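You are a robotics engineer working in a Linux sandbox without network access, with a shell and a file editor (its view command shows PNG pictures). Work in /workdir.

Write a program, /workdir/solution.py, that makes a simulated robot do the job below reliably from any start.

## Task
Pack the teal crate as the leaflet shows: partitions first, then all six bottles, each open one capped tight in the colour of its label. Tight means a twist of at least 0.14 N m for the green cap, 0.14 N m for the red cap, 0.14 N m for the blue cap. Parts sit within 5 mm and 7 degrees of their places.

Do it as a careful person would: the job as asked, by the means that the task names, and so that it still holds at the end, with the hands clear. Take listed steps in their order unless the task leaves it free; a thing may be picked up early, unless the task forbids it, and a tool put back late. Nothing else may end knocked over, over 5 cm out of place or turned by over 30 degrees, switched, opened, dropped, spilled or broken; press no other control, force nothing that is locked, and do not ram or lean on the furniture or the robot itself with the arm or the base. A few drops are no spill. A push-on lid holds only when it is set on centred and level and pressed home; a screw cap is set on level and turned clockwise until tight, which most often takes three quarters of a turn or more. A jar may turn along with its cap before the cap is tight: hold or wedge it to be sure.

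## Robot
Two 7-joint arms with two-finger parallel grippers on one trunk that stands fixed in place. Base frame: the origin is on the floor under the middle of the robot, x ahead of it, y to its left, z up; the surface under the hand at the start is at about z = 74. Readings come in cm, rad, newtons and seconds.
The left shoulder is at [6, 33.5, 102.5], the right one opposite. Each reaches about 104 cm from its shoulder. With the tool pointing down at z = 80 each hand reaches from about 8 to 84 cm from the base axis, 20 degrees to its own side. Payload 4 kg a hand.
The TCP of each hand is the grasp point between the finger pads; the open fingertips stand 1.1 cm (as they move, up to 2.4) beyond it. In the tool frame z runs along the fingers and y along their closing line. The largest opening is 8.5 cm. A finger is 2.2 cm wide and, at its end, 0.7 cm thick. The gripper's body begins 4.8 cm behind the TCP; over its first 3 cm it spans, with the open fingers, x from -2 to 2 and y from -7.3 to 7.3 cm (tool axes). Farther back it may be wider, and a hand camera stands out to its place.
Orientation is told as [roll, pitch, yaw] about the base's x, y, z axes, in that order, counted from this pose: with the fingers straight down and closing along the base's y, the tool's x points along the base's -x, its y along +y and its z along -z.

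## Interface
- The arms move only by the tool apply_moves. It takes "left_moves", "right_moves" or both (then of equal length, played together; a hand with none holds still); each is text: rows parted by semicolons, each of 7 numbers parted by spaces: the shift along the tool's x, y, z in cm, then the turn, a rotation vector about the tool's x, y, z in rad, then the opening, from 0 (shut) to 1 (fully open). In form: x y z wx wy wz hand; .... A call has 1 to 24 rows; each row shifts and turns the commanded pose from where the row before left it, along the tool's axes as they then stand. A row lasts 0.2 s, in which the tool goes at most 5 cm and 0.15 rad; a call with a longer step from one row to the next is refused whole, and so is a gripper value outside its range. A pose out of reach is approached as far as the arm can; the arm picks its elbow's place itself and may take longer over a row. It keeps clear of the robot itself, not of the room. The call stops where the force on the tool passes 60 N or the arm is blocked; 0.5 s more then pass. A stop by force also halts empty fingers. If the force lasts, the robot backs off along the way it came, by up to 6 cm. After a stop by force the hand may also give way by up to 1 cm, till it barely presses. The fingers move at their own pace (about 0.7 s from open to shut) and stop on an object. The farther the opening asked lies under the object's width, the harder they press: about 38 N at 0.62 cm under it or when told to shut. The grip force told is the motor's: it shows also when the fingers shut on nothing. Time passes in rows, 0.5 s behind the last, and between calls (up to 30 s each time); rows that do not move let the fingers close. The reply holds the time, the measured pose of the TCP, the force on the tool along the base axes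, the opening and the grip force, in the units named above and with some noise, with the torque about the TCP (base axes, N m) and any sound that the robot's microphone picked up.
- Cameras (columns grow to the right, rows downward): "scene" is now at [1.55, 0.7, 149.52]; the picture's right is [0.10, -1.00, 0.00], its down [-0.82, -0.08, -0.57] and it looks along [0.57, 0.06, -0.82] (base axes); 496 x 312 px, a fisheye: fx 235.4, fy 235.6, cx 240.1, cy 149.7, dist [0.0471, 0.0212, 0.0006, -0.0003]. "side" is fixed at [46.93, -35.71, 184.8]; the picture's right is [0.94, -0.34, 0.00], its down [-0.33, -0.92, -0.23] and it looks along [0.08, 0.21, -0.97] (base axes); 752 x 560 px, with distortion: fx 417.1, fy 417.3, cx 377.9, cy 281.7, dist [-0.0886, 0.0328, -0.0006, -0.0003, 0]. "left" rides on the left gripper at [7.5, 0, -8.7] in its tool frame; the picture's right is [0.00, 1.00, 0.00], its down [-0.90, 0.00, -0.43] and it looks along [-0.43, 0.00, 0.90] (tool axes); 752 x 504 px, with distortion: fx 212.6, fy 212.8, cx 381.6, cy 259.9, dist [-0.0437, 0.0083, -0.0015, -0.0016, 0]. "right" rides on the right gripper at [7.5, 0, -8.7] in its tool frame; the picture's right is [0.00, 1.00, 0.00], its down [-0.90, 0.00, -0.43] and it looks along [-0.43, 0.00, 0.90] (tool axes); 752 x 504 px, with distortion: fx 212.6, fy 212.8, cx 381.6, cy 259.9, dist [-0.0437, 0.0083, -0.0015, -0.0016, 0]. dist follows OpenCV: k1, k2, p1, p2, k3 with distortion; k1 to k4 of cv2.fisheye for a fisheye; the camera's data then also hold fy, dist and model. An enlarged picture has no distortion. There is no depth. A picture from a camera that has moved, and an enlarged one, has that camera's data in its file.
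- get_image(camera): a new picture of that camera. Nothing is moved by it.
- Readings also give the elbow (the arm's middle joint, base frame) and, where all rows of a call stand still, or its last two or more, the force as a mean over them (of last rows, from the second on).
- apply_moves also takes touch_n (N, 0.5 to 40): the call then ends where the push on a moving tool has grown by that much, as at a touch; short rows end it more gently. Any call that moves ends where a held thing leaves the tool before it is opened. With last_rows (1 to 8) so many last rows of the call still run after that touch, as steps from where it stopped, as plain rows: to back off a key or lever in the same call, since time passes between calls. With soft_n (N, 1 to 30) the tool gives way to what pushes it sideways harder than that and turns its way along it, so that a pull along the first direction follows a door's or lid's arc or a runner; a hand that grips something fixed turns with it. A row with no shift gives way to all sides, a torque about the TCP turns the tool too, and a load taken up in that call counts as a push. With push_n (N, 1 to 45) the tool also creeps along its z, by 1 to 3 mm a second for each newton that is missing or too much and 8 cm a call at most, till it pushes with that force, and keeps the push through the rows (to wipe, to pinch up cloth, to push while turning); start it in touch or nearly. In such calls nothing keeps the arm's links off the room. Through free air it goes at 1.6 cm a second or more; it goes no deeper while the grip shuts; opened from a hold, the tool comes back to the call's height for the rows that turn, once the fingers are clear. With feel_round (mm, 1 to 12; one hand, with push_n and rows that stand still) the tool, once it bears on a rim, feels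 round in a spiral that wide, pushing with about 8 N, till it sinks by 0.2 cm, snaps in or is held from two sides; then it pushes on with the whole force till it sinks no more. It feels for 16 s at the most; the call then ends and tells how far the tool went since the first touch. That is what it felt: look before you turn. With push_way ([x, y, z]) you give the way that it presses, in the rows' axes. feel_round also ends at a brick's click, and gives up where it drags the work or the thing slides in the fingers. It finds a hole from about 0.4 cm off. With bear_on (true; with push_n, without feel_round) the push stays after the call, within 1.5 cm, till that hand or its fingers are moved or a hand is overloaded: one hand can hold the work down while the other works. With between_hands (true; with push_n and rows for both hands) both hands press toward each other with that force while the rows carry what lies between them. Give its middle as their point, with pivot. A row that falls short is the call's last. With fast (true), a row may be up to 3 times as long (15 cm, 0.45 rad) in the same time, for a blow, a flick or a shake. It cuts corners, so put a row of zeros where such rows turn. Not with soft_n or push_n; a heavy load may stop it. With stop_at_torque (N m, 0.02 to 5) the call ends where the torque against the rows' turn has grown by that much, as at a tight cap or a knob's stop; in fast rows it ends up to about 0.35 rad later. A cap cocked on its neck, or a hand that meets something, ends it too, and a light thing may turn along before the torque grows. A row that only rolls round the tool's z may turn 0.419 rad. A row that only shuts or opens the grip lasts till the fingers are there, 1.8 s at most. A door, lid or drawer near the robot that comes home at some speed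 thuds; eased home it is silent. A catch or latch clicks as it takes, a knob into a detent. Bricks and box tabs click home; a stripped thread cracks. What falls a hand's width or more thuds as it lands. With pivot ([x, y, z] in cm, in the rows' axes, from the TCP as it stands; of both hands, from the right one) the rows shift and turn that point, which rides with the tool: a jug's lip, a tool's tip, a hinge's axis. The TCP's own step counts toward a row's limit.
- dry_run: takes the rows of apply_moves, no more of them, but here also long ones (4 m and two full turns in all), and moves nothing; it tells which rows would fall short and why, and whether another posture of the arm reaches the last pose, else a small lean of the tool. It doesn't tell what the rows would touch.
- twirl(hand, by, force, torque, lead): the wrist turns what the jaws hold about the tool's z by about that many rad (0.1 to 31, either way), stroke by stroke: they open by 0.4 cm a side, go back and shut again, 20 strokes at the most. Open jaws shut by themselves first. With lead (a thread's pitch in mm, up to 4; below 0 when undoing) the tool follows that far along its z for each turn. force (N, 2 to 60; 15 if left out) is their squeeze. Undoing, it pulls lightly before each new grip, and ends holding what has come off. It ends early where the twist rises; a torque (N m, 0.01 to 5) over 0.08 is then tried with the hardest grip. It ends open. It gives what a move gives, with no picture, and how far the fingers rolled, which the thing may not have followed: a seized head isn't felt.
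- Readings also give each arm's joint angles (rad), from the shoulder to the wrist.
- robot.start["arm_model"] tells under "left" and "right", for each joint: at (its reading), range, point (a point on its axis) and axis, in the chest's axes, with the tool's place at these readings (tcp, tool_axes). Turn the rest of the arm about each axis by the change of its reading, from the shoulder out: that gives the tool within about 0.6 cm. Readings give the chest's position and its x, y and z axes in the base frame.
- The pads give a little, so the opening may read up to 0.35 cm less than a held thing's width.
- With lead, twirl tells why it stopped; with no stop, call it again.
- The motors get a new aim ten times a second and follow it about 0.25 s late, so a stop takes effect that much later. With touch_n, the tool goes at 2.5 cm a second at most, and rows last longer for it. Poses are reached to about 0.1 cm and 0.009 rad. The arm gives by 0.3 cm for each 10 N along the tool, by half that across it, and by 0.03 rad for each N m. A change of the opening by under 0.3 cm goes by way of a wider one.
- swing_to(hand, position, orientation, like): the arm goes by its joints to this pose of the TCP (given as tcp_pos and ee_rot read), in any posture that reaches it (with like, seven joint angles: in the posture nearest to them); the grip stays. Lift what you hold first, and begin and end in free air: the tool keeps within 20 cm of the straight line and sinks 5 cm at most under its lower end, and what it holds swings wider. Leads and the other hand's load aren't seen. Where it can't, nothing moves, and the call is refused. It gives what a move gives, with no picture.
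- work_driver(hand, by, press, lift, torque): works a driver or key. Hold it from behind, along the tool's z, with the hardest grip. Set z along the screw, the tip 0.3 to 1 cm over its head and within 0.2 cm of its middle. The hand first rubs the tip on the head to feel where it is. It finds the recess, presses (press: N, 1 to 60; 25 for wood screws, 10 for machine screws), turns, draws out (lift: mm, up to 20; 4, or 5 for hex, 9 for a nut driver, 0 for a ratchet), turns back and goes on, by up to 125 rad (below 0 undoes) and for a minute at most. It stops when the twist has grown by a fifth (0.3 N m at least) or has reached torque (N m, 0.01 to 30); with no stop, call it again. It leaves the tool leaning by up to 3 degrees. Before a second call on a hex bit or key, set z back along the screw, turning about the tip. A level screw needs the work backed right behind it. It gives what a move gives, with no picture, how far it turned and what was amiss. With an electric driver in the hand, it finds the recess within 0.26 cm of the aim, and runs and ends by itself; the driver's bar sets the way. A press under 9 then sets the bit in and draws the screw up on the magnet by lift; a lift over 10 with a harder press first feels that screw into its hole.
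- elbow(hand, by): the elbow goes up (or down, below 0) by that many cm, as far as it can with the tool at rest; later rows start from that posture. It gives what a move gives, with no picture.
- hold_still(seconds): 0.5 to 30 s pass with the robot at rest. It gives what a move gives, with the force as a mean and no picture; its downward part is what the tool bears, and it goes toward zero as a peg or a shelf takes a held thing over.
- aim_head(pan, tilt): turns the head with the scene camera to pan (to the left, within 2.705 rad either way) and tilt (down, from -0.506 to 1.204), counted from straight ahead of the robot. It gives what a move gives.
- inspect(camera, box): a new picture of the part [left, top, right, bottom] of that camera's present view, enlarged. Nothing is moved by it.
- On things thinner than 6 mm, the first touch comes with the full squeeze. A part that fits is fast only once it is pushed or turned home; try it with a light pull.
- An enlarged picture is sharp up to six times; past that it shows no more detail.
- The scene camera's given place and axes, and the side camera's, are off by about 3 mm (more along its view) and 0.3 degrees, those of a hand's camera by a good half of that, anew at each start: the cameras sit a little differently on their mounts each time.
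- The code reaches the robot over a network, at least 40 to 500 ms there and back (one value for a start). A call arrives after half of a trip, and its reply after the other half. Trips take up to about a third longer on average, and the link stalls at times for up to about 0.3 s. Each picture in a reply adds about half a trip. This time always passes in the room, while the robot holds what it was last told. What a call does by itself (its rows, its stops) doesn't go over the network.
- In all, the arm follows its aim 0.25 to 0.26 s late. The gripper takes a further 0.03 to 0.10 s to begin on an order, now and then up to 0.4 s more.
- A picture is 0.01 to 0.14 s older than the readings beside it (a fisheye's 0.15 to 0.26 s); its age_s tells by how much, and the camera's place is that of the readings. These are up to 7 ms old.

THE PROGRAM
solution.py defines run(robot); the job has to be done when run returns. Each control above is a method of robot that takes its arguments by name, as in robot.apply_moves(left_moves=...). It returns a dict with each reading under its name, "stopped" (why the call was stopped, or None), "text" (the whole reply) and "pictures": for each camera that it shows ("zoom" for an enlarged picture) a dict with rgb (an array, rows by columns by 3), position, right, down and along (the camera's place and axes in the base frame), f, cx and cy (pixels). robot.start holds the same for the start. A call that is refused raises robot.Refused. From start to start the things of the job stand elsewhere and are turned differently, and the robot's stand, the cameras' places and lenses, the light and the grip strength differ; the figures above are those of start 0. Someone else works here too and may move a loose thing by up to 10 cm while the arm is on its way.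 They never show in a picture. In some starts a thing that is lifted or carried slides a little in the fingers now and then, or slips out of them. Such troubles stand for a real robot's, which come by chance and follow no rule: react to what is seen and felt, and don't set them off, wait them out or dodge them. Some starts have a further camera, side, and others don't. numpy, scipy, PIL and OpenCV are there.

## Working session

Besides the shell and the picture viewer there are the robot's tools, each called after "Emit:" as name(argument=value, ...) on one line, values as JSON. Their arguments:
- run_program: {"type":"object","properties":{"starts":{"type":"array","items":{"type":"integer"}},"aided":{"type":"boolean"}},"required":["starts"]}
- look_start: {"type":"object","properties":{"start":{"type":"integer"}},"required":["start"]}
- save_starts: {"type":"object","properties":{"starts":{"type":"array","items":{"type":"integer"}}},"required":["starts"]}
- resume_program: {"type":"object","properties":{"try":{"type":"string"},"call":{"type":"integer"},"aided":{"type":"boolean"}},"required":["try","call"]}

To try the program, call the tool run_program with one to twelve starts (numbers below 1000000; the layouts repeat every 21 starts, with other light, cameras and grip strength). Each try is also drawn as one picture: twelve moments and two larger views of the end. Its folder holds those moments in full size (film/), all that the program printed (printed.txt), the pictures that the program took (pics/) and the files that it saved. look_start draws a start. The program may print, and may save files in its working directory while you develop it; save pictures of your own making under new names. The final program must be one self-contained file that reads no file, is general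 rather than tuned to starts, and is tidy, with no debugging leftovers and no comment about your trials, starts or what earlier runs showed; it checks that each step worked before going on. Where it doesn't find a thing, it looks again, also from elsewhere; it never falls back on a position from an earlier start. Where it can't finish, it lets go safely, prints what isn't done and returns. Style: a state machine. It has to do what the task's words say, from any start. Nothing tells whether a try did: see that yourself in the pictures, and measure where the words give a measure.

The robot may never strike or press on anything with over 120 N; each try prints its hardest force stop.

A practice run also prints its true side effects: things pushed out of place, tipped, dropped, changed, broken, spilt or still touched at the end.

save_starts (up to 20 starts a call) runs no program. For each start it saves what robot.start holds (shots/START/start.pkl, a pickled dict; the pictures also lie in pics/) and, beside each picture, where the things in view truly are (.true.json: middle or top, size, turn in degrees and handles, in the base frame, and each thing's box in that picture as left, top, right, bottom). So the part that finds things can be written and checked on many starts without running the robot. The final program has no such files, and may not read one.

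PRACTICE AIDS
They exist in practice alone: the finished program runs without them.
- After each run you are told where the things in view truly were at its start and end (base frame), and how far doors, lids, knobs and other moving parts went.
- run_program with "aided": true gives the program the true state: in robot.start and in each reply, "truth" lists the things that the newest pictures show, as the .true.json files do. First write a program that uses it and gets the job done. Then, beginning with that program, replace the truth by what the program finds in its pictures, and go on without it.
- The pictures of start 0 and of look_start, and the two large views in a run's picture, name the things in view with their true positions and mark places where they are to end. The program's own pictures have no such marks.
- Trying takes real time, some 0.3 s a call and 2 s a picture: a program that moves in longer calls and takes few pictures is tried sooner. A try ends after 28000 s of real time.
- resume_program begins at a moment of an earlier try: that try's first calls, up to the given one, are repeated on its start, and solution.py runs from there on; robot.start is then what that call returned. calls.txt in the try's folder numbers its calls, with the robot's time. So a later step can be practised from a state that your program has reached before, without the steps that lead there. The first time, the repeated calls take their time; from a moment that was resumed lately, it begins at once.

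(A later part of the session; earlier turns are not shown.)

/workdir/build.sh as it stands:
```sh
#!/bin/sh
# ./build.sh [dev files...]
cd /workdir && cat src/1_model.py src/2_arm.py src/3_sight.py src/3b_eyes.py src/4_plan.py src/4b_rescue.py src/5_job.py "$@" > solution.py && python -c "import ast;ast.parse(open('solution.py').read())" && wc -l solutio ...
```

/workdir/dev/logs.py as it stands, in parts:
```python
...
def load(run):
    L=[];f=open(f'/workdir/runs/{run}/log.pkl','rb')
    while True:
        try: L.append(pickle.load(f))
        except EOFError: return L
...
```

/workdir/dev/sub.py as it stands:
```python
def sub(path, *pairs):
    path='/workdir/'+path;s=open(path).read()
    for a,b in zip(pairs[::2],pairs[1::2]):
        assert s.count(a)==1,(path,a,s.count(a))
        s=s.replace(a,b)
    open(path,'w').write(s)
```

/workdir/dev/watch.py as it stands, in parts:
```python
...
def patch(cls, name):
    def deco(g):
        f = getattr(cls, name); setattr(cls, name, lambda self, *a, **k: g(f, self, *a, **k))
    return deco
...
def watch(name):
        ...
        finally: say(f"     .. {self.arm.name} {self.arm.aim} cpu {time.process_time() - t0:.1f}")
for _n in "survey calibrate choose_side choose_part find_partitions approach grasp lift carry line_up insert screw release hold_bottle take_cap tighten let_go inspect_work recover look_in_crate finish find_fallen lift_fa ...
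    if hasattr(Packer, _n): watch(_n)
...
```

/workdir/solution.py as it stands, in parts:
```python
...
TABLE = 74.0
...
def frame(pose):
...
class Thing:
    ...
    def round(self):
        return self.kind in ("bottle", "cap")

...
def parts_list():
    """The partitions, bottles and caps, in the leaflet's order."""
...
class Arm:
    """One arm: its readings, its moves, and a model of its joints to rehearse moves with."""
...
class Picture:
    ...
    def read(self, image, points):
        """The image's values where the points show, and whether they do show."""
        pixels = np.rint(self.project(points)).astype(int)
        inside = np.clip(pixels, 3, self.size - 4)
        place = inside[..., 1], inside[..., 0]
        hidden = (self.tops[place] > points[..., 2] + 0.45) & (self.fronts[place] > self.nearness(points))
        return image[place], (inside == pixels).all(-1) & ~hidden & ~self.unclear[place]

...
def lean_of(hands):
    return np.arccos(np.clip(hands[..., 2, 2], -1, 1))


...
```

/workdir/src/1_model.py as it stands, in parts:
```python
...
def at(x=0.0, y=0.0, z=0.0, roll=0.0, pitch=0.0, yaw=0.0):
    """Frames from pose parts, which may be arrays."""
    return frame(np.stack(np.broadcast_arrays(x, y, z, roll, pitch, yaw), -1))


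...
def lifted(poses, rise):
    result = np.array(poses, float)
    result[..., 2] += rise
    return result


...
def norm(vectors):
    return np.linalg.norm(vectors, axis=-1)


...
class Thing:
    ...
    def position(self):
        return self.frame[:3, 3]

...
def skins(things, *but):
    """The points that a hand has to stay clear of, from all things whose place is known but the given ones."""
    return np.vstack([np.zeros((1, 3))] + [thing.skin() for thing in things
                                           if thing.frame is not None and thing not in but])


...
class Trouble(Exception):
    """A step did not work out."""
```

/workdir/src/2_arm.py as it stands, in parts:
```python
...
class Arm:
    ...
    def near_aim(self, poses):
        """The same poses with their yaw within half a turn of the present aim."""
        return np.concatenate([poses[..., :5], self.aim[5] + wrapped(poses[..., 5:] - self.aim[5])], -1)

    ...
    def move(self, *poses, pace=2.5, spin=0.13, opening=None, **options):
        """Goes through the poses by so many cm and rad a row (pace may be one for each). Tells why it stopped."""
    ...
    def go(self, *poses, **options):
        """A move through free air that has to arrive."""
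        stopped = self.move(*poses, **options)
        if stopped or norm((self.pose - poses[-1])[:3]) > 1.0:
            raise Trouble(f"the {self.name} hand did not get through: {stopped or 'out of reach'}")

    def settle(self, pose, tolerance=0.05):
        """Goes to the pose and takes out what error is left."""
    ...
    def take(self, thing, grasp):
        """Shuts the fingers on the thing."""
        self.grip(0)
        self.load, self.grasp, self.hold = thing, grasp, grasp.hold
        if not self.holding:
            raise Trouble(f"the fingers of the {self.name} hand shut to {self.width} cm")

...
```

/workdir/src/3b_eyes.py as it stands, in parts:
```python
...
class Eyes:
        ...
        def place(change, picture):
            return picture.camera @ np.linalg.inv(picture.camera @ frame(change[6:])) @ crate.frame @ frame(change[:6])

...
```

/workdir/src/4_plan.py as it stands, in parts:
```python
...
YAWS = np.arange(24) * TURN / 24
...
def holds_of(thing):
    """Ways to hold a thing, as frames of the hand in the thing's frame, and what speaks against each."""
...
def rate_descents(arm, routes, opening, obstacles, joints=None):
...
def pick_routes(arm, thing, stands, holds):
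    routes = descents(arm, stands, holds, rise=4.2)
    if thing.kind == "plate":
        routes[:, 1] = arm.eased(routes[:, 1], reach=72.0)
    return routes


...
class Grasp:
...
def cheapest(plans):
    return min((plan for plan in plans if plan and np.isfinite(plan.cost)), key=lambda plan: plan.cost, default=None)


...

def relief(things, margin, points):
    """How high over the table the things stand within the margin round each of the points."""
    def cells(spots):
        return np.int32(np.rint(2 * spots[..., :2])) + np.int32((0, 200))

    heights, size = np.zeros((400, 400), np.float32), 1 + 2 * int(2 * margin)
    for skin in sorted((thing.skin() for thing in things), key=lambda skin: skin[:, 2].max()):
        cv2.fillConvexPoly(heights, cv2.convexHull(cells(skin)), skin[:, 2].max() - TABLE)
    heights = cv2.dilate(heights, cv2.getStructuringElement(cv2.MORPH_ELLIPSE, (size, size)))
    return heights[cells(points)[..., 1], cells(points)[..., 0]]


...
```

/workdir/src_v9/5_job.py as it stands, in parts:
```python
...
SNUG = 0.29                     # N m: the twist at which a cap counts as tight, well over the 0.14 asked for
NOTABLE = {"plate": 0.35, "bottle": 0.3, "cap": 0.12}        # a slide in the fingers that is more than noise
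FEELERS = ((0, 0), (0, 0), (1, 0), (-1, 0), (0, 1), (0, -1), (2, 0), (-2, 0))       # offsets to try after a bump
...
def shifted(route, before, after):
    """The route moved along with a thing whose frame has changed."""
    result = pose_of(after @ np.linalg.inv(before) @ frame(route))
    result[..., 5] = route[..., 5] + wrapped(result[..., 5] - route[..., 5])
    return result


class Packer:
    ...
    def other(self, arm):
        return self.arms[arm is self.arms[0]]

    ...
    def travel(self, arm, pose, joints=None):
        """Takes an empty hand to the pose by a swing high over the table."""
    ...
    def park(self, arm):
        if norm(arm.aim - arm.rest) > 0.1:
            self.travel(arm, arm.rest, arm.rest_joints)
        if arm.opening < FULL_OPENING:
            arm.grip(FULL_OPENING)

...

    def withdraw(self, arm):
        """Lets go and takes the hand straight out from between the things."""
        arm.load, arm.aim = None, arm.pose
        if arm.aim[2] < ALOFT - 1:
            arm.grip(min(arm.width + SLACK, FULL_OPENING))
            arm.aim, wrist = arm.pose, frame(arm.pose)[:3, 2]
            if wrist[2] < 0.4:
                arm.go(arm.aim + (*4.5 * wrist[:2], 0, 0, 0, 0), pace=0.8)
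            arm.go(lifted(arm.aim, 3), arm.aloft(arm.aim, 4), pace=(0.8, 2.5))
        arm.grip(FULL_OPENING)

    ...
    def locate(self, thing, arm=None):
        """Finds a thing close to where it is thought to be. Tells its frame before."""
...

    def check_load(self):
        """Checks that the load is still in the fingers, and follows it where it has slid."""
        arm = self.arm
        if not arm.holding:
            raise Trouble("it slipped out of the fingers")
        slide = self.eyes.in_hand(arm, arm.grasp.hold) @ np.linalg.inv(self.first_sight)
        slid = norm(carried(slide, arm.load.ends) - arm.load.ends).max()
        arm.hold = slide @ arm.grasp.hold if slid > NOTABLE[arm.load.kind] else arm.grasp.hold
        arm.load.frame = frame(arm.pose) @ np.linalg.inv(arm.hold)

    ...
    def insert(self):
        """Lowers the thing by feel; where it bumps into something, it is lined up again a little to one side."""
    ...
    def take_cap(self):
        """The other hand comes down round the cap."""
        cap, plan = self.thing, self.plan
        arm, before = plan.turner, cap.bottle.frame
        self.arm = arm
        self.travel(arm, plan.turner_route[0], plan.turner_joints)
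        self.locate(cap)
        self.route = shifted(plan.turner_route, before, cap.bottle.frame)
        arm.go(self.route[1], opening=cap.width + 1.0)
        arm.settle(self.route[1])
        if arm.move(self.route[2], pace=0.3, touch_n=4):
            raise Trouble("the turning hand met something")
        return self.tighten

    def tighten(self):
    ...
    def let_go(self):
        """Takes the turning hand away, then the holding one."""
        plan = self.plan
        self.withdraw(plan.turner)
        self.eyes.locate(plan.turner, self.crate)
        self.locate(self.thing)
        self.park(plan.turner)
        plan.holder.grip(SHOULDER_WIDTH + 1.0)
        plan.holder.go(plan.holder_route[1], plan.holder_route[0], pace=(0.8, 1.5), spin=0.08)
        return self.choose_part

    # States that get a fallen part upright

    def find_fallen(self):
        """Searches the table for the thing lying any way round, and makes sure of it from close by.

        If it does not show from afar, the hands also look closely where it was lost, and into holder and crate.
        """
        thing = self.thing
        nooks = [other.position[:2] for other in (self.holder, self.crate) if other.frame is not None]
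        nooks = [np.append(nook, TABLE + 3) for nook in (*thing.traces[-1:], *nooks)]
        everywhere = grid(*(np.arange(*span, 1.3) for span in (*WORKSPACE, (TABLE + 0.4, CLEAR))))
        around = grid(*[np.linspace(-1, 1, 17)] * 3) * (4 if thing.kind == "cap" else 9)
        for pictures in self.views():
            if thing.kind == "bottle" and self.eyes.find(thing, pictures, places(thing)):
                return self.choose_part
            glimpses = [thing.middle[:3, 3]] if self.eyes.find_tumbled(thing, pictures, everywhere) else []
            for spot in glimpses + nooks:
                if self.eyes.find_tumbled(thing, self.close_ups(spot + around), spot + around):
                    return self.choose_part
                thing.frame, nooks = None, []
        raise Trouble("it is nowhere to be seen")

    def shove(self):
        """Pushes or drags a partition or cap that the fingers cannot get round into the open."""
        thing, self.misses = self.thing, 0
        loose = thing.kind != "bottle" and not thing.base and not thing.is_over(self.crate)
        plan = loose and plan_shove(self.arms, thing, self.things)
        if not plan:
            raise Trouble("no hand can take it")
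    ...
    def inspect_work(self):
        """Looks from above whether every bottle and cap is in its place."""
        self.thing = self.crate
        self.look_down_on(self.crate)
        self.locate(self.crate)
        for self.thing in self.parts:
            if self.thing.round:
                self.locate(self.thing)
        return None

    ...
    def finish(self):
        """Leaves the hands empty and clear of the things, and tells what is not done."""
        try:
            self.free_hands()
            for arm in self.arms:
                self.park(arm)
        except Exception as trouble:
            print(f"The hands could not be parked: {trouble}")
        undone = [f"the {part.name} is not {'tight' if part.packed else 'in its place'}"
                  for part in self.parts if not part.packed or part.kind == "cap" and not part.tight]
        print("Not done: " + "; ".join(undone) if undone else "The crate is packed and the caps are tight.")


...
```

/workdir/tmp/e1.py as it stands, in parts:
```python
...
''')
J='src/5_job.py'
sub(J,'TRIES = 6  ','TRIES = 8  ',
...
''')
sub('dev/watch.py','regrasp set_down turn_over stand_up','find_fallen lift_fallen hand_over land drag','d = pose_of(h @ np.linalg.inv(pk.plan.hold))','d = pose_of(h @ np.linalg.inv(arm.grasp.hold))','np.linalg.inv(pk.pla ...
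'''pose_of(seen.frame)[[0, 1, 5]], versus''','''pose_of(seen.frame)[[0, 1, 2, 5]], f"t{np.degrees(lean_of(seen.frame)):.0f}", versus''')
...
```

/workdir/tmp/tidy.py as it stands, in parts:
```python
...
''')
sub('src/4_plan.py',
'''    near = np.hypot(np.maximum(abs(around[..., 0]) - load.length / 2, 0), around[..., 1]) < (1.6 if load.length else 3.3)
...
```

```bash
cd /workdir; cp -r src src_v10; cat > tmp/ed.py <<'E'
import sys; sys.path.insert(0,'dev')
from sub import sub
sub('src/4_plan.py',
'''def relief(things, margin, points):''','''def plan_retaking(arms, bottle, things):
    """The best hand and grasp to take a bottle in the full crate by its cap, or None."""
    holds, hold_cost = holds_of(bottle)
    obstacles = skins(things, bottle, *[cap for cap in things if cap.bottle is bottle])
    opening, plans = bottle.width + 1.0, []
    for arm in arms:
        routes = pick_routes(arm, bottle, at(*bottle.position, yaw=YAWS)[None], holds[:, None])
        postures, cost = rate_descents(arm, routes, opening, obstacles)
        cost += np.repeat(hold_cost, len(YAWS))
        best = cost.argmin()
        plans.append(Grasp(cost[best], arm, holds[best // len(YAWS)], bottle.width, opening,
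                           routes[best], postures[best, 0]))
    return cheapest(plans)


def relief(things, margin, points):''')
sub('src/5_job.py',
'''NOTABLE = {''','''TOLERANCE = 0.5                 # how far from its place a part may sit
NOTABLE = {''',
'''    def check_load(self):''','''    def way_home(self, part):
        """The shift along the crate's floor that would bring a part to its place."""
        return (self.crate.frame @ part.seat)[:2, 3] - part.position[:2]

    def check_load(self):''',
'''        """Looks from above whether every bottle and cap is in its place."""''',
'''        """Looks from above whether every bottle and cap is in its place, with room to spare."""''',
'''                self.locate(self.thing)
        return None
''','''                self.locate(self.thing)
        for self.thing in self.parts:
            if self.thing.kind == "bottle" and norm(self.way_home(self.thing)) > 0.7 * TOLERANCE:
                self.thing.failures += 1
                return self.retake
        return None

    def retake(self):
        """Brings the fingers round the cap of a bottle that stands to one side of its cell."""
        bottle = self.thing
        plan = self.plan = plan_retaking(self.arms, bottle, self.things)
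        if plan is None:
            raise Trouble("no hand can move it to the middle of its cell")
        arm, before = plan.arm, bottle.frame
        self.arm = arm
        self.park(self.other(arm))
        self.travel(arm, plan.route[0], plan.joints)
        self.locate(self.crate)
        self.locate(bottle)
        plan.route = arm.near_aim(shifted(plan.route, at(*before[:3, 3]), at(*bottle.position)))
        self.reach_round(arm, plan.route, plan.opening)
        return self.centre

    def centre(self):
        """Takes the bottle just off the floor, and sets it down in the middle of its cell."""
        arm, low = self.arm, self.plan.route[2]
        middle = low + (*self.way_home(self.thing), 0, 0, 0, 0)
        arm.settle(low)
        arm.take(self.thing, self.plan)
        arm.go(lifted(low, 0.25), pace=0.1)
        arm.settle(lifted(middle, 0.25))
        arm.move(lifted(middle, -0.1), pace=0.1, touch_n=3)
        return self.release
''',
'''        arm.go(self.route[1], opening=cap.width + 1.0)
        arm.settle(self.route[1])
        if arm.move(self.route[2], pace=0.3, touch_n=4):
            raise Trouble("the turning hand met something")
        return self.tighten
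''','''        self.reach_round(arm, self.route, cap.width + 1.0)
        return self.tighten
''',
'''    def withdraw(self, arm):''','''    def reach_round(self, arm, route, opening):
        """Brings the fingers down round a cap in the crate, by feel."""
        arm.go(route[1], opening=opening)
        arm.settle(route[1])
        if arm.move(route[2], pace=0.3, touch_n=4):
            raise Trouble("the fingers met something on the way down")

    def withdraw(self, arm):''',
'''        undone = [f"the {part.name} is not {'tight' if part.packed else 'in its place'}"
                  for part in self.parts if not part.packed or part.kind == "cap" and not part.tight]
''','''        undone = [f"the {part.name} is not in its place" for part in self.parts
                  if not part.packed or part.round and norm(self.way_home(part)) > TOLERANCE]
        undone += [f"the {part.name} is not tight" for part in self.parts if part.bottle and not part.tight]
''')
sub('dev/watch.py','inspect_work recover','inspect_work retake centre recover')
E
python tmp/ed.py; grep -n "resume" -r dev/*.py | head -5; tail -30 runs/032_start261/calls.txt; cat dev/drop_real.py
```

```text
850 1692.7 s hold_still
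851 1693.8 s apply_moves
852 1695.2 s hold_still
853 1696.5 s apply_moves
854 1697.9 s hold_still
855 1699.0 s apply_moves
856 1700.4 s hold_still
857 1701.7 s apply_moves
858 1703.8 s apply_moves
859 1705.3 s apply_moves
860 1705.7 s inspect
861 1706.5 s inspect
862 1712.5 s swing_to
863 1713.8 s apply_moves
864 1717.7 s apply_moves
865 1725.5 s swing_to
866 1727.0 s apply_moves
867 1727.4 s inspect
868 1728.1 s inspect
869 1728.9 s inspect
870 1729.6 s inspect
871 1730.4 s inspect
872 1731.2 s inspect
873 1732.0 s inspect
874 1732.7 s inspect
875 1733.5 s inspect
876 1734.2 s inspect
877 1735.6 s apply_moves
878 1736.7 s apply_moves
879 1745.9 s swing_to

# ---- dev only: lets go of things early on their way, within the whole job, to practise what follows
DROP = dict(rows=None, done=set(), rng=None)
_call = Arm.call
def _drop_call(self, control, **a):
    key = f"{self.name}_moves"
    if control == "apply_moves" and self.load and DROP["rows"] is not None and key in a and DEV["state"] in ("lift", "carry"):
        rows = [r.split() for r in a[key].split(";")]; k = DROP["rows"]
        if k < len(rows):
            DROP["rows"] = None; F = frame(self.pose)
            for r in np.array(rows[:k + 3], float):
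                S = np.eye(4); S[:3, 3] = r[:3] * self.TO_TOOL; S[:3, :3] = Rotation.from_rotvec(r[3:6] * self.TO_TOOL).as_matrix(); F = F @ S
            spot = (F @ np.linalg.inv(self.hold))[:3, 3]
            if self.load.kind == "plate" or spot[2] < TABLE + 3.6:
                rows = rows[:k + 3] + [["0"] * 7 for _ in range(3)]
                for r in rows[k:]: r[6] = f"{(self.grasp.width + 1.2) / 8.5:.3f}"
                say("   DROP", self.load.name, "at", spot, DEV["state"]); DROP["done"].add(self.load.name)
                _call(self, control, **{key: ";".join(" ".join(r) for r in rows[:24])}); _call(self, "hold_still", seconds=1.0)
                self.aim = self.pose; self.opening = self.width
                raise Trouble("dropped on purpose")
        else:
            DROP["rows"] -= len(rows)
    return _call(self, control, **a)
Arm.call = _drop_call
@patch(Packer, "lift")
def _(f, self):
    rng = DROP["rng"] = DROP["rng"] or np.random.default_rng(int(1000 * self.crate.position[0]))
    DROP["rows"] = None
    if self.thing.name not in DROP["done"] and rng.random() < (0.8 if self.thing.kind == "plate" else 0.4):
        DROP["rows"] = int(rng.uniform(8, 21) if self.thing.kind == "plate" else rng.uniform(4, 14))
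    return f(self)
@patch(Packer, "approach")
def _(f, self):
    DROP["rows"] = None
    r = f(self); x = self.rescue
    if x: say(f"   RESCUE {self.thing.middle[:3, 3]} tilt {np.degrees(lean_of(self.thing.frame)):.0f} cost {x.cost:.1f} pick {x.pick.arm.name} w{x.pick.width} lean {np.degrees(lean_of(frame(x.pick.route[2]))):.0f} at {x.pick.hold[:3, 3]} land {x.landing.arm.name} at {x.landing.hold[:3, 3]}", x.giving and (x.giving.route[1], x.taking.route[1]))
    return r
@patch(Arm, "take")
def _(f, self, thing, grasp):
    try: f(self, thing, grasp)
    finally:
        if DEV["packer"].rescue: say("   take", self.name, "w", self.width, "for", grasp.width, "F", self.reading("ft_force"))
@patch(Packer, "choose_part")
def _(f, self):
    r = f(self)
    return None if r == self.hold_bottle else r
```

```bash
cd /workdir; cat > dev/centre_all.py <<'E'

# ---- dev only: every bottle is taken up and centred once
DEV["centred"] = set()
@patch(Packer, "inspect_work")
def _(f, self):
    r = f(self)
    say("   ASIDE mm", [round(10 * float(norm(self.way_home(p))), 1) for p in self.parts if p.kind == "bottle"], "next", r and self.thing.name)
    if r is None:
        for self.thing in self.parts:
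            if self.thing.kind == "bottle" and self.thing.name not in DEV["centred"]:
                r = self.retake; break
    if r: DEV["centred"].add(self.thing.name)
    return r
E
python - <<'E'
s=open('/workdir/dev/drop_real.py').read()
s=s[:s.index('@patch(Packer, "choose_part")')].replace('(0.8 if self.thing.kind == "plate" else 0.4)','(0.0 if self.thing.kind == "plate" else 0.2)')
open('/workdir/dev/drop_some.py','w').write(s)
E
./build.sh; cat > tmp/t_ret.py <<'E'
import sys,pickle,time; sys.path.insert(0,'/workdir')
from solution import *
np.set_printoptions(precision=2,suppress=True,linewidth=200)
st=pickle.load(open('/workdir/runs/023_start126/start.pkl','rb'))
arms=[Arm(None,n,dict(st)) for n in ('left','right')]
for x,y,yaw in ((55.9,-3.3,-40),(55.7,3.5,-173),(67.7,-2,-10),(67.6,-11.6,-169),(69.4,3.5,-89),(56,-22,-84),(72,0,-20),(72,-15,-100)):
    crate=Thing('crate','crate','teal',frame=at(x,y,TABLE,yaw=np.radians(yaw)));parts=parts_list()
    for p in parts: p.frame,p.base,p.capped=crate.frame@p.seat,crate,True
    things=[crate]+parts;t=time.time()
    out=[]
    for b in parts[3:9]:
        g=plan_retaking(arms,b,things);out.append(g and f"{g.arm.name[0]} {g.cost:.1f} l{np.degrees(lean_of(g.hold)):.0f}")
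    print(x,y,yaw,out,round(time.time()-t,1))
E
python tmp/t_ret.py
```

```text
2338 solution.py
55.9 -3.3 -40 ['r 0.0 l0', 'l 0.0 l0', 'r 0.0 l0', 'l 0.0 l0', 'l 0.0 l0', 'r 0.0 l0'] 4.4
55.7 3.5 -173 ['r 0.2 l0', 'l 0.2 l0', 'l 0.2 l0', 'l 0.2 l0', 'l 0.2 l0', 'l 0.2 l0'] 4.4
67.7 -2 -10 ['r 0.0 l0', 'l 0.7 l10', 'l 1.0 l18', 'l 0.0 l0', 'r 0.1 l0', 'r 1.1 l18'] 3.6
67.6 -11.6 -169 ['r 0.6 l10', 'r 0.0 l0', 'r 0.0 l0', 'r 0.2 l10', 'r 0.0 l0', 'r 0.0 l0'] 3.5
69.4 3.5 -89 ['l 0.3 l10', 'l 0.3 l10', 'r 0.3 l10', 'l 0.0 l0', 'l 0.0 l0', 'r 0.1 l0'] 3.1
56 -22 -84 ['r 0.1 l0', 'r 0.1 l0', 'r 0.1 l0', 'r 0.1 l0', 'r 0.1 l0', 'r 0.1 l0'] 4.0
72 0 -20 ['l 0.1 l0', 'l 0.5 l10', 'l 1.3 l26', 'r 0.1 l0', 'l 0.6 l18', 'r 1.3 l18'] 3.3
72 -15 -100 ['r 0.9 l18', 'r 0.9 l10', 'r 0.2 l10', 'r 0.2 l10', 'r 0.0 l0', 'r 0.1 l0'] 3.2
```

```bash
cd /workdir; ./build.sh dev/watch.py dev/drop_some.py dev/centre_all.py
```

```text
2496 solution.py
```

Emit:
run_program(starts=[274,275,276,278,279,280,281,282], aided=true)

```text
start 274: the program ran to its end; ended at 1473 s after 1003 calls; force stops 0; side effects: none; picture: runs/033_start274/film.png
truly, at the start (base frame, cm): refill crate middle [55.7, 3.5, 77.4], turned -172.0 degrees; long partition middle [69.0, 28.9, 77.6], turned -78.0 degrees; short partition middle [61.2, 29.3, 77.6], turned -78.0 degrees; short partition middle [65.7, 26.2, 77.6], turned -78.0 degrees; ketchup bottle middle [47.7, 44.5, 81.2], turned -157.0 degrees; fish sauce bottle middle [47.9, 30.7, 81.2], turned 75.0 degrees; chilli sauce bottle middle [60.3, 48.7, 81.2], turned 154.0 degrees; vinegar bottle middle [56.8, -8.7, 81.0], turned -159.0 degrees; soy sauce bottle middle [54.6, -25.4, 81.0], turned 105.0 degrees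; cooking oil bottle middle [49.3, -15.2, 81.0], turned 79.0 degrees; green cap middle [66.7, -8.0, 74.8], turned -23.0 degrees; red cap middle [74.4, -12.3, 74.8], turned -42.0 degrees; blue cap middle [73.0, -29.2, 74.8], turned 132.0 degrees; partition holder middle [65.3, 28.1, 75.0], turned -78.0 degrees
truly, at the end (base frame, cm): refill crate middle [55.9, 3.7, 77.4], turned -173.0 degrees; long partition middle [55.9, 3.6, 77.5], turned 7.0 degrees; short partition middle [58.6, 3.9, 77.5], turned -83.0 degrees; short partition middle [53.3, 3.3, 77.5], turned -83.0 degrees; ketchup bottle middle [61.5, 1.7, 81.7], turned -156.0 degrees; fish sauce bottle middle [56.2, 1.0, 81.7], turned 75.0 degrees; chilli sauce bottle middle [50.8, 0.3, 81.7], turned 154.0 degrees; vinegar bottle middle [60.9, 6.9, 81.5], turned -41.0 degrees; soy sauce bottle middle [55.5, 6.3, 81.5], turned -177.0 degrees; cooking oil bottle middle [50.3, 5.8, 81.5], turned -161.0 degrees; green cap middle [60.9, 6.9, 88.0], turned -83.0 degrees; red cap middle [55.5, 6.3, 88.0], turned -65.0 degrees; blue cap middle [50.3, 5.8, 88.0], turned 118.0 degrees
Trouble with the vinegar bottle: the left hand did not get through: stopped in row 8 (left hand): the held thing left the tool; the commanded pose is now the measured one
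The crate is packed and the caps are tight.

start 275: the program ran to its end; ended at 1941 s after 1169 calls; force stops 0; side effects: none; picture: runs/033_start275/film.png
truly, at the start (base frame, cm): refill crate middle [67.9, -2.0, 77.4], turned 170.0 degrees; long partition middle [72.6, 16.9, 77.6], turned -104.0 degrees; short partition middle [65.7, 20.7, 77.6], turned -104.0 degrees; short partition middle [68.4, 15.9, 77.6], turned -104.0 degrees; ketchup bottle middle [76.0, 37.9, 81.2], turned 27.0 degrees; fish sauce bottle middle [52.5, 20.3, 81.2], turned 46.0 degrees; chilli sauce bottle middle [54.3, 34.3, 81.2], turned -7.0 degrees; vinegar bottle middle [57.2, -53.6, 81.0], turned -36.0 degrees; soy sauce bottle middle [75.9, -22.5, 81.0], turned -3.0 degrees; cooking oil bottle middle [66.2, -41.0, 81.0], turned -145.0 degrees; green cap middle [46.3, -32.0, 74.8], turned -6.0 degrees; red cap middle [57.6, -39.6, 74.8], turned 29.0 degrees; blue cap middle [79.5, -38.3, 74.8], turned 67.0 degrees; partition holder middle [68.9, 17.8, 75.0], turned -104.0 degrees
truly, at the end (base frame, cm): refill crate middle [67.9, -2.0, 77.4], turned 170.0 degrees; long partition middle [67.9, -1.9, 77.5], turned 170.0 degrees; short partition middle [65.2, -1.5, 77.5], turned -99.0 degrees; short partition middle [70.6, -2.5, 77.5], turned -100.0 degrees; ketchup bottle middle [63.0, 1.7, 81.7], turned 27.0 degrees; fish sauce bottle middle [68.4, 0.6, 81.7], turned 45.0 degrees; chilli sauce bottle middle [73.6, -0.3, 81.7], turned -7.0 degrees; vinegar bottle middle [62.1, -3.7, 81.5], turned 93.0 degrees; soy sauce bottle middle [67.5, -4.6, 81.5], turned 117.0 degrees; cooking oil bottle middle [72.6, -5.7, 81.5], turned -17.0 degrees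; green cap middle [62.1, -3.7, 88.0], turned -57.0 degrees; red cap middle [67.5, -4.6, 88.0], turned -28.0 degrees; blue cap middle [72.6, -5.7, 88.0], turned 46.0 degrees
Trouble with the chilli sauce bottle: dropped on purpose
Trouble with the soy sauce bottle: dropped on purpose
Trouble with the cooking oil bottle: dropped on purpose
The crate is packed and the caps are tight.

start 276: the program ran to its end; ended at 1684 s after 1146 calls; force stops 0; side effects: none; picture: runs/033_start276/film.png
truly, at the start (base frame, cm): refill crate middle [67.5, -11.5, 77.4], turned -168.0 degrees; long partition middle [73.4, 14.9, 77.6], turned -89.0 degrees; short partition middle [65.8, 16.7, 77.6], turned -89.0 degrees; short partition middle [69.7, 12.8, 77.6], turned -89.0 degrees; ketchup bottle middle [58.8, 10.6, 81.2], turned -128.0 degrees; fish sauce bottle middle [49.6, -3.8, 81.2], turned -66.0 degrees; chilli sauce bottle middle [52.2, 28.9, 81.2], turned 166.0 degrees; vinegar bottle middle [68.2, -24.5, 81.0], turned 8.0 degrees; soy sauce bottle middle [51.0, -14.4, 81.0], turned -23.0 degrees; cooking oil bottle middle [59.1, -32.2, 81.0], turned 57.0 degrees; green cap middle [54.1, -54.6, 74.8], turned -40.0 degrees; red cap middle [73.9, -31.8, 74.8], turned 58.0 degrees; blue cap middle [76.2, -56.9, 74.8], turned 51.0 degrees; partition holder middle [69.6, 14.8, 75.0], turned -89.0 degrees
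truly, at the end (base frame, cm): refill crate middle [67.5, -11.2, 77.4], turned -170.0 degrees; long partition middle [67.5, -11.2, 77.5], turned 10.0 degrees; short partition middle [70.1, -10.7, 77.5], turned -80.0 degrees; short partition middle [64.9, -11.7, 77.5], turned -80.0 degrees; ketchup bottle middle [73.4, -12.9, 81.7], turned -127.0 degrees; fish sauce bottle middle [68.0, -13.6, 81.7], turned -64.0 degrees; chilli sauce bottle middle [62.7, -14.8, 81.7], turned 150.0 degrees; vinegar bottle middle [72.4, -7.5, 81.5], turned 130.0 degrees; soy sauce bottle middle [67.1, -8.5, 81.5], turned 99.0 degrees; cooking oil bottle middle [61.8, -9.3, 81.5], turned -179.0 degrees; green cap middle [72.4, -7.5, 88.0], turned -85.0 degrees; red cap middle [67.1, -8.5, 88.0], turned 0.0 degrees; blue cap middle [61.8, -9.3, 88.0], turned 10.0 degrees
Trouble with the fish sauce bottle: dropped on purpose
Trouble with the cooking oil bottle: dropped on purpose
The crate is packed and the caps are tight.

start 278: the program ran to its end; ended at 1754 s after 1117 calls; force stops 0; side effects: none; picture: runs/033_start278/film.png
truly, at the start (base frame, cm): refill crate middle [60.6, 1.9, 77.4], turned 33.0 degrees; long partition middle [67.5, 25.1, 77.6], turned -67.0 degrees; short partition middle [59.7, 24.0, 77.6], turned -67.0 degrees; short partition middle [64.8, 21.8, 77.6], turned -67.0 degrees; ketchup bottle middle [50.1, 32.6, 81.2], turned -50.0 degrees; fish sauce bottle middle [42.9, 8.7, 81.2], turned 73.0 degrees; chilli sauce bottle middle [46.8, 45.2, 81.2], turned -27.0 degrees; vinegar bottle middle [56.4, -18.3, 81.0], turned -176.0 degrees; soy sauce bottle middle [64.0, -32.9, 81.0], turned 68.0 degrees; cooking oil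 bottle middle [73.4, -14.5, 81.0], turned -71.0 degrees; green cap middle [44.5, -12.4, 74.8], turned -147.0 degrees; red cap middle [68.7, -23.5, 74.8], turned -57.0 degrees; blue cap middle [45.5, 1.0, 74.8], turned 23.0 degrees; partition holder middle [64.0, 23.6, 75.0], turned -67.0 degrees
truly, at the end (base frame, cm): refill crate middle [60.5, 1.8, 77.4], turned 34.0 degrees; long partition middle [60.5, 1.7, 77.5], turned -146.0 degrees; short partition middle [58.3, 0.3, 77.5], turned -56.0 degrees; short partition middle [62.7, 3.2, 77.5], turned -56.0 degrees; ketchup bottle middle [66.5, 2.5, 81.7], turned -50.0 degrees; fish sauce bottle middle [62.0, -0.5, 81.7], turned 74.0 degrees; chilli sauce bottle middle [57.5, -3.5, 81.7], turned -27.0 degrees; vinegar bottle middle [63.5, 7.0, 81.5], turned -48.0 degrees; soy sauce bottle middle [58.9, 4.2, 81.5], turned -174.0 degrees; cooking oil bottle middle [54.5, 1.0, 81.5], turned 59.0 degrees; green cap middle [63.5, 7.0, 88.0], turned -168.0 degrees; red cap middle [58.9, 4.2, 88.0], turned -113.0 degrees; blue cap middle [54.5, 1.0, 88.0], turned -26.0 degrees
Trouble with the fish sauce bottle: dropped on purpose
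Trouble with the vinegar bottle: dropped on purpose
Trouble with the soy sauce bottle: dropped on purpose
Trouble with the green cap: dropped on purpose
The crate is packed and the caps are tight.

start 279: the program ran to its end; ended at 1687 s after 1103 calls; force stops 0; side effects: none; picture: runs/033_start279/film.png
truly, at the start (base frame, cm): refill crate middle [57.3, -8.5, 77.4], turned 18.0 degrees; long partition middle [72.9, 20.7, 77.6], turned -91.0 degrees; short partition middle [65.3, 22.9, 77.6], turned -91.0 degrees; short partition middle [69.1, 18.8, 77.6], turned -91.0 degrees; ketchup bottle middle [58.0, 15.5, 81.2], turned -94.0 degrees; fish sauce bottle middle [53.8, 6.0, 81.2], turned -81.0 degrees; chilli sauce bottle middle [60.6, 34.2, 81.2], turned -25.0 degrees; vinegar bottle middle [69.4, -49.7, 81.0], turned -75.0 degrees; soy sauce bottle middle [64.9, -23.4, 81.0], turned -10.0 degrees; cooking oil bottle middle [77.8, -27.6, 81.0], turned -179.0 degrees; green cap middle [52.3, -40.9, 74.8], turned -42.0 degrees; red cap middle [67.1, -38.9, 74.8], turned 170.0 degrees; blue cap middle [57.2, -22.4, 74.8], turned 150.0 degrees; partition holder middle [69.1, 20.8, 75.0], turned -91.0 degrees; leaflet middle [87.2, 5.6, 87.3], turned -89.0 degrees
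truly, at the end (base frame, cm): refill crate middle [57.4, -8.5, 77.4], turned 18.0 degrees; long partition middle [57.4, -8.5, 77.5], turned -162.0 degrees; short partition middle [60.0, -7.7, 77.5], turned -72.0 degrees; short partition middle [54.8, -9.3, 77.5], turned -72.0 degrees; ketchup bottle middle [63.5, -9.3, 81.7], turned -94.0 degrees; fish sauce bottle middle [58.2, -11.1, 81.7], turned -82.0 degrees; chilli sauce bottle middle [53.1, -12.7, 81.7], turned -26.0 degrees; vinegar bottle middle [61.7, -4.3, 81.5], turned 69.0 degrees; soy sauce bottle middle [56.5, -5.9, 81.5], turned 112.0 degrees; cooking oil bottle middle [51.4, -7.6, 81.5], turned -52.0 degrees; green cap middle [61.7, -4.3, 88.0], turned -78.0 degrees; red cap middle [56.5, -5.9, 88.0], turned 161.0 degrees; blue cap middle [51.4, -7.6, 88.0], turned 110.0 degrees
Trouble with the cooking oil bottle: dropped on purpose
Trouble with the red cap: dropped on purpose
The crate is packed and the caps are tight.

start 280: the program ran to its end; ended at 2348 s after 1228 calls; force stops 0; side effects: none; picture: runs/033_start280/film.png
truly, at the start (base frame, cm): refill crate middle [55.3, 3.1, 77.4], turned -167.0 degrees; long partition middle [80.6, 29.7, 77.6], turned -87.0 degrees; short partition middle [72.9, 31.3, 77.6], turned -87.0 degrees; short partition middle [76.9, 27.5, 77.6], turned -87.0 degrees; ketchup bottle middle [60.0, 24.9, 81.2], turned -141.0 degrees; fish sauce bottle middle [64.9, -15.2, 81.2], turned -52.0 degrees; chilli sauce bottle middle [50.6, 34.8, 81.2], turned 65.0 degrees; vinegar bottle middle [64.3, -27.6, 81.0], turned 176.0 degrees; soy sauce bottle middle [78.2, -27.7, 81.0], turned 134.0 degrees; cooking oil bottle middle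 [75.0, -17.7, 81.0], turned 78.0 degrees; green cap middle [54.0, -15.7, 74.8], turned 15.0 degrees; red cap middle [47.7, -28.3, 74.8], turned 92.0 degrees; blue cap middle [72.9, -43.7, 74.8], turned 169.0 degrees
truly, at the end (base frame, cm): refill crate middle [55.0, 3.2, 77.4], turned -168.0 degrees; long partition middle [55.0, 3.1, 77.5], turned -168.0 degrees; short partition middle [57.6, 3.7, 77.5], turned -78.0 degrees; short partition middle [52.3, 2.5, 77.5], turned -78.0 degrees; ketchup bottle middle [60.5, 1.8, 81.7], turned -141.0 degrees; fish sauce bottle middle [55.6, 0.7, 81.7], turned -52.0 degrees; chilli sauce bottle middle [50.2, -0.6, 81.7], turned 62.0 degrees; vinegar bottle middle [59.5, 6.9, 81.5], turned -41.0 degrees; soy sauce bottle middle [54.0, 5.8, 81.5], turned -80.0 degrees; cooking oil bottle middle [53.1, 20.4, 81.0], turned -135.0 degrees; green cap middle [59.5, 6.9, 88.0], turned -1.0 degrees; red cap middle [54.0, 5.8, 88.0], turned 66.0 degrees; blue cap middle [53.1, 20.4, 87.5], turned 111.0 degrees
Trouble with the chilli sauce bottle: dropped on purpose
Trouble with the soy sauce bottle: dropped on purpose
Trouble with the cooking oil bottle: the right hand did not get through: stopped in row 1 (right hand): the held thing left the tool; the commanded pose is now the measured one
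Trouble with the cooking oil bottle: dropped on purpose
Trouble with the blue cap: the right hand did not get through: stopped in row 8 (right hand): the held thing left the tool; the commanded pose is now the measured one
Trouble with the blue cap: the right hand did not get through: stopped in row 10 (right hand): the held thing left the tool; the commanded pose is now the measured one
Trouble with the blue cap: it does not show in its place
Not done: the blue cap is not in its place; the green cap is not tight; the red cap is not tight; the blue cap is not tight

start 281: the program ran to its end; ended at 1937 s after 1054 calls; force stops 0; side effects: none; picture: runs/033_start281/film.png
truly, at the start (base frame, cm): refill crate middle [69.2, 3.3, 77.4], turned 92.0 degrees; long partition middle [78.2, 30.6, 77.6], turned -121.0 degrees; short partition middle [72.7, 36.3, 77.6], turned -121.0 degrees; short partition middle [73.9, 30.9, 77.6], turned -121.0 degrees; ketchup bottle middle [62.9, 17.9, 81.2], turned -173.0 degrees; fish sauce bottle middle [49.5, 12.0, 81.2], turned 34.0 degrees; chilli sauce bottle middle [52.0, 34.8, 81.2], turned 21.0 degrees; vinegar bottle middle [62.7, -39.1, 81.0], turned -1.0 degrees; soy sauce bottle middle [57.5, -19.5, 81.0], turned 76.0 degrees; cooking oil bottle middle [74.6, -20.5, 81.0], turned 8.0 degrees; green cap middle [64.3, -25.5, 74.8], turned 132.0 degrees; red cap middle [55.7, -28.2, 74.8], turned 84.0 degrees; blue cap middle [51.8, 3.6, 74.8], turned 105.0 degrees; partition holder middle [75.0, 32.6, 75.0], turned -121.0 degrees
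truly, at the end (base frame, cm): refill crate middle [69.3, 3.3, 77.4], turned 92.0 degrees; long partition middle [69.4, 3.4, 77.5], turned -88.0 degrees; short partition middle [69.4, 0.6, 77.5], turned -178.0 degrees; short partition middle [69.3, 6.1, 77.5], turned -178.0 degrees; ketchup bottle middle [71.8, 8.6, 81.7], turned -173.0 degrees; fish sauce bottle middle [72.0, 3.3, 81.7], turned 34.0 degrees; chilli sauce bottle middle [72.2, -2.0, 81.7], turned 21.0 degrees; vinegar bottle middle [66.5, 8.6, 81.5], turned 124.0 degrees; soy sauce bottle middle [66.6, 3.3, 81.5], turned -157.0 degrees; cooking oil bottle middle [66.6, -1.9, 81.5], turned 135.0 degrees; green cap middle [66.5, 8.6, 88.0], turned 78.0 degrees; red cap middle [66.6, 3.3, 88.0], turned 30.0 degrees; blue cap middle [66.6, -1.9, 88.0], turned 50.0 degrees
Trouble with the vinegar bottle: it slipped out of the fingers
Trouble with the cooking oil bottle: the right hand did not get through: stopped in row 8 (right hand): the held thing left the tool; the commanded pose is now the measured one
The crate is packed and the caps are tight.

start 282: the program ran to its end; ended at 2544 s after 1413 calls; force stops 0; side effects: none; picture: runs/033_start282/film.png
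truly, at the start (base frame, cm): refill crate middle [56.1, -22.0, 77.4], turned -83.0 degrees; long partition middle [69.1, 19.1, 77.6], turned -110.0 degrees; short partition middle [62.6, 23.5, 77.6], turned -110.0 degrees; short partition middle [64.8, 18.5, 77.6], turned -110.0 degrees; ketchup bottle middle [43.8, 6.4, 81.2], turned -41.0 degrees; fish sauce bottle middle [43.5, 18.7, 81.2], turned -90.0 degrees; chilli sauce bottle middle [53.0, 15.4, 81.2], turned 103.0 degrees; vinegar bottle middle [73.4, -45.5, 81.0], turned -5.0 degrees; soy sauce bottle middle [68.7, -24.0, 81.0], turned -30.0 degrees; cooking oil bottle middle [74.0, -16.5, 81.0], turned -103.0 degrees; green cap middle [67.4, -39.8, 74.8], turned 82.0 degrees; red cap middle [58.5, -48.3, 74.8], turned -166.0 degrees; blue cap middle [45.6, -4.3, 74.8], turned -8.0 degrees; partition holder middle [65.5, 20.4, 75.0], turned -110.0 degrees
truly, at the end (base frame, cm): refill crate middle [56.3, -21.9, 77.4], turned -84.0 degrees; long partition middle [56.4, -21.9, 77.5], turned -84.0 degrees; short partition middle [56.1, -19.2, 77.5], turned -174.0 degrees; short partition middle [56.7, -24.6, 77.5], turned -174.0 degrees; ketchup bottle middle [58.6, -16.4, 81.7], turned -45.0 degrees; fish sauce bottle middle [59.0, -21.7, 81.7], turned -90.0 degrees; chilli sauce bottle middle [59.5, -27.1, 81.7], turned 106.0 degrees; vinegar bottle middle [53.2, -16.9, 81.5], turned 124.0 degrees; soy sauce bottle middle [53.7, -22.0, 81.5], turned 83.0 degrees; cooking oil bottle middle [54.1, -27.6, 81.5], turned 16.0 degrees; green cap middle [53.2, -16.9, 88.0], turned 178.0 degrees; red cap middle [53.7, -22.0, 88.0], turned 131.0 degrees; blue cap middle [54.1, -27.6, 88.0], turned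 -66.0 degrees
Trouble with the ketchup bottle: dropped on purpose
Trouble with the chilli sauce bottle: dropped on purpose
Trouble with the vinegar bottle: dropped on purpose
Trouble with the soy sauce bottle: dropped on purpose
Trouble with the green cap: dropped on purpose
Trouble with the green cap: the right hand did not get through: stopped in row 14 (right hand): the held thing left the tool; the commanded pose is now the measured one
The crate is packed and the caps are tight.
```

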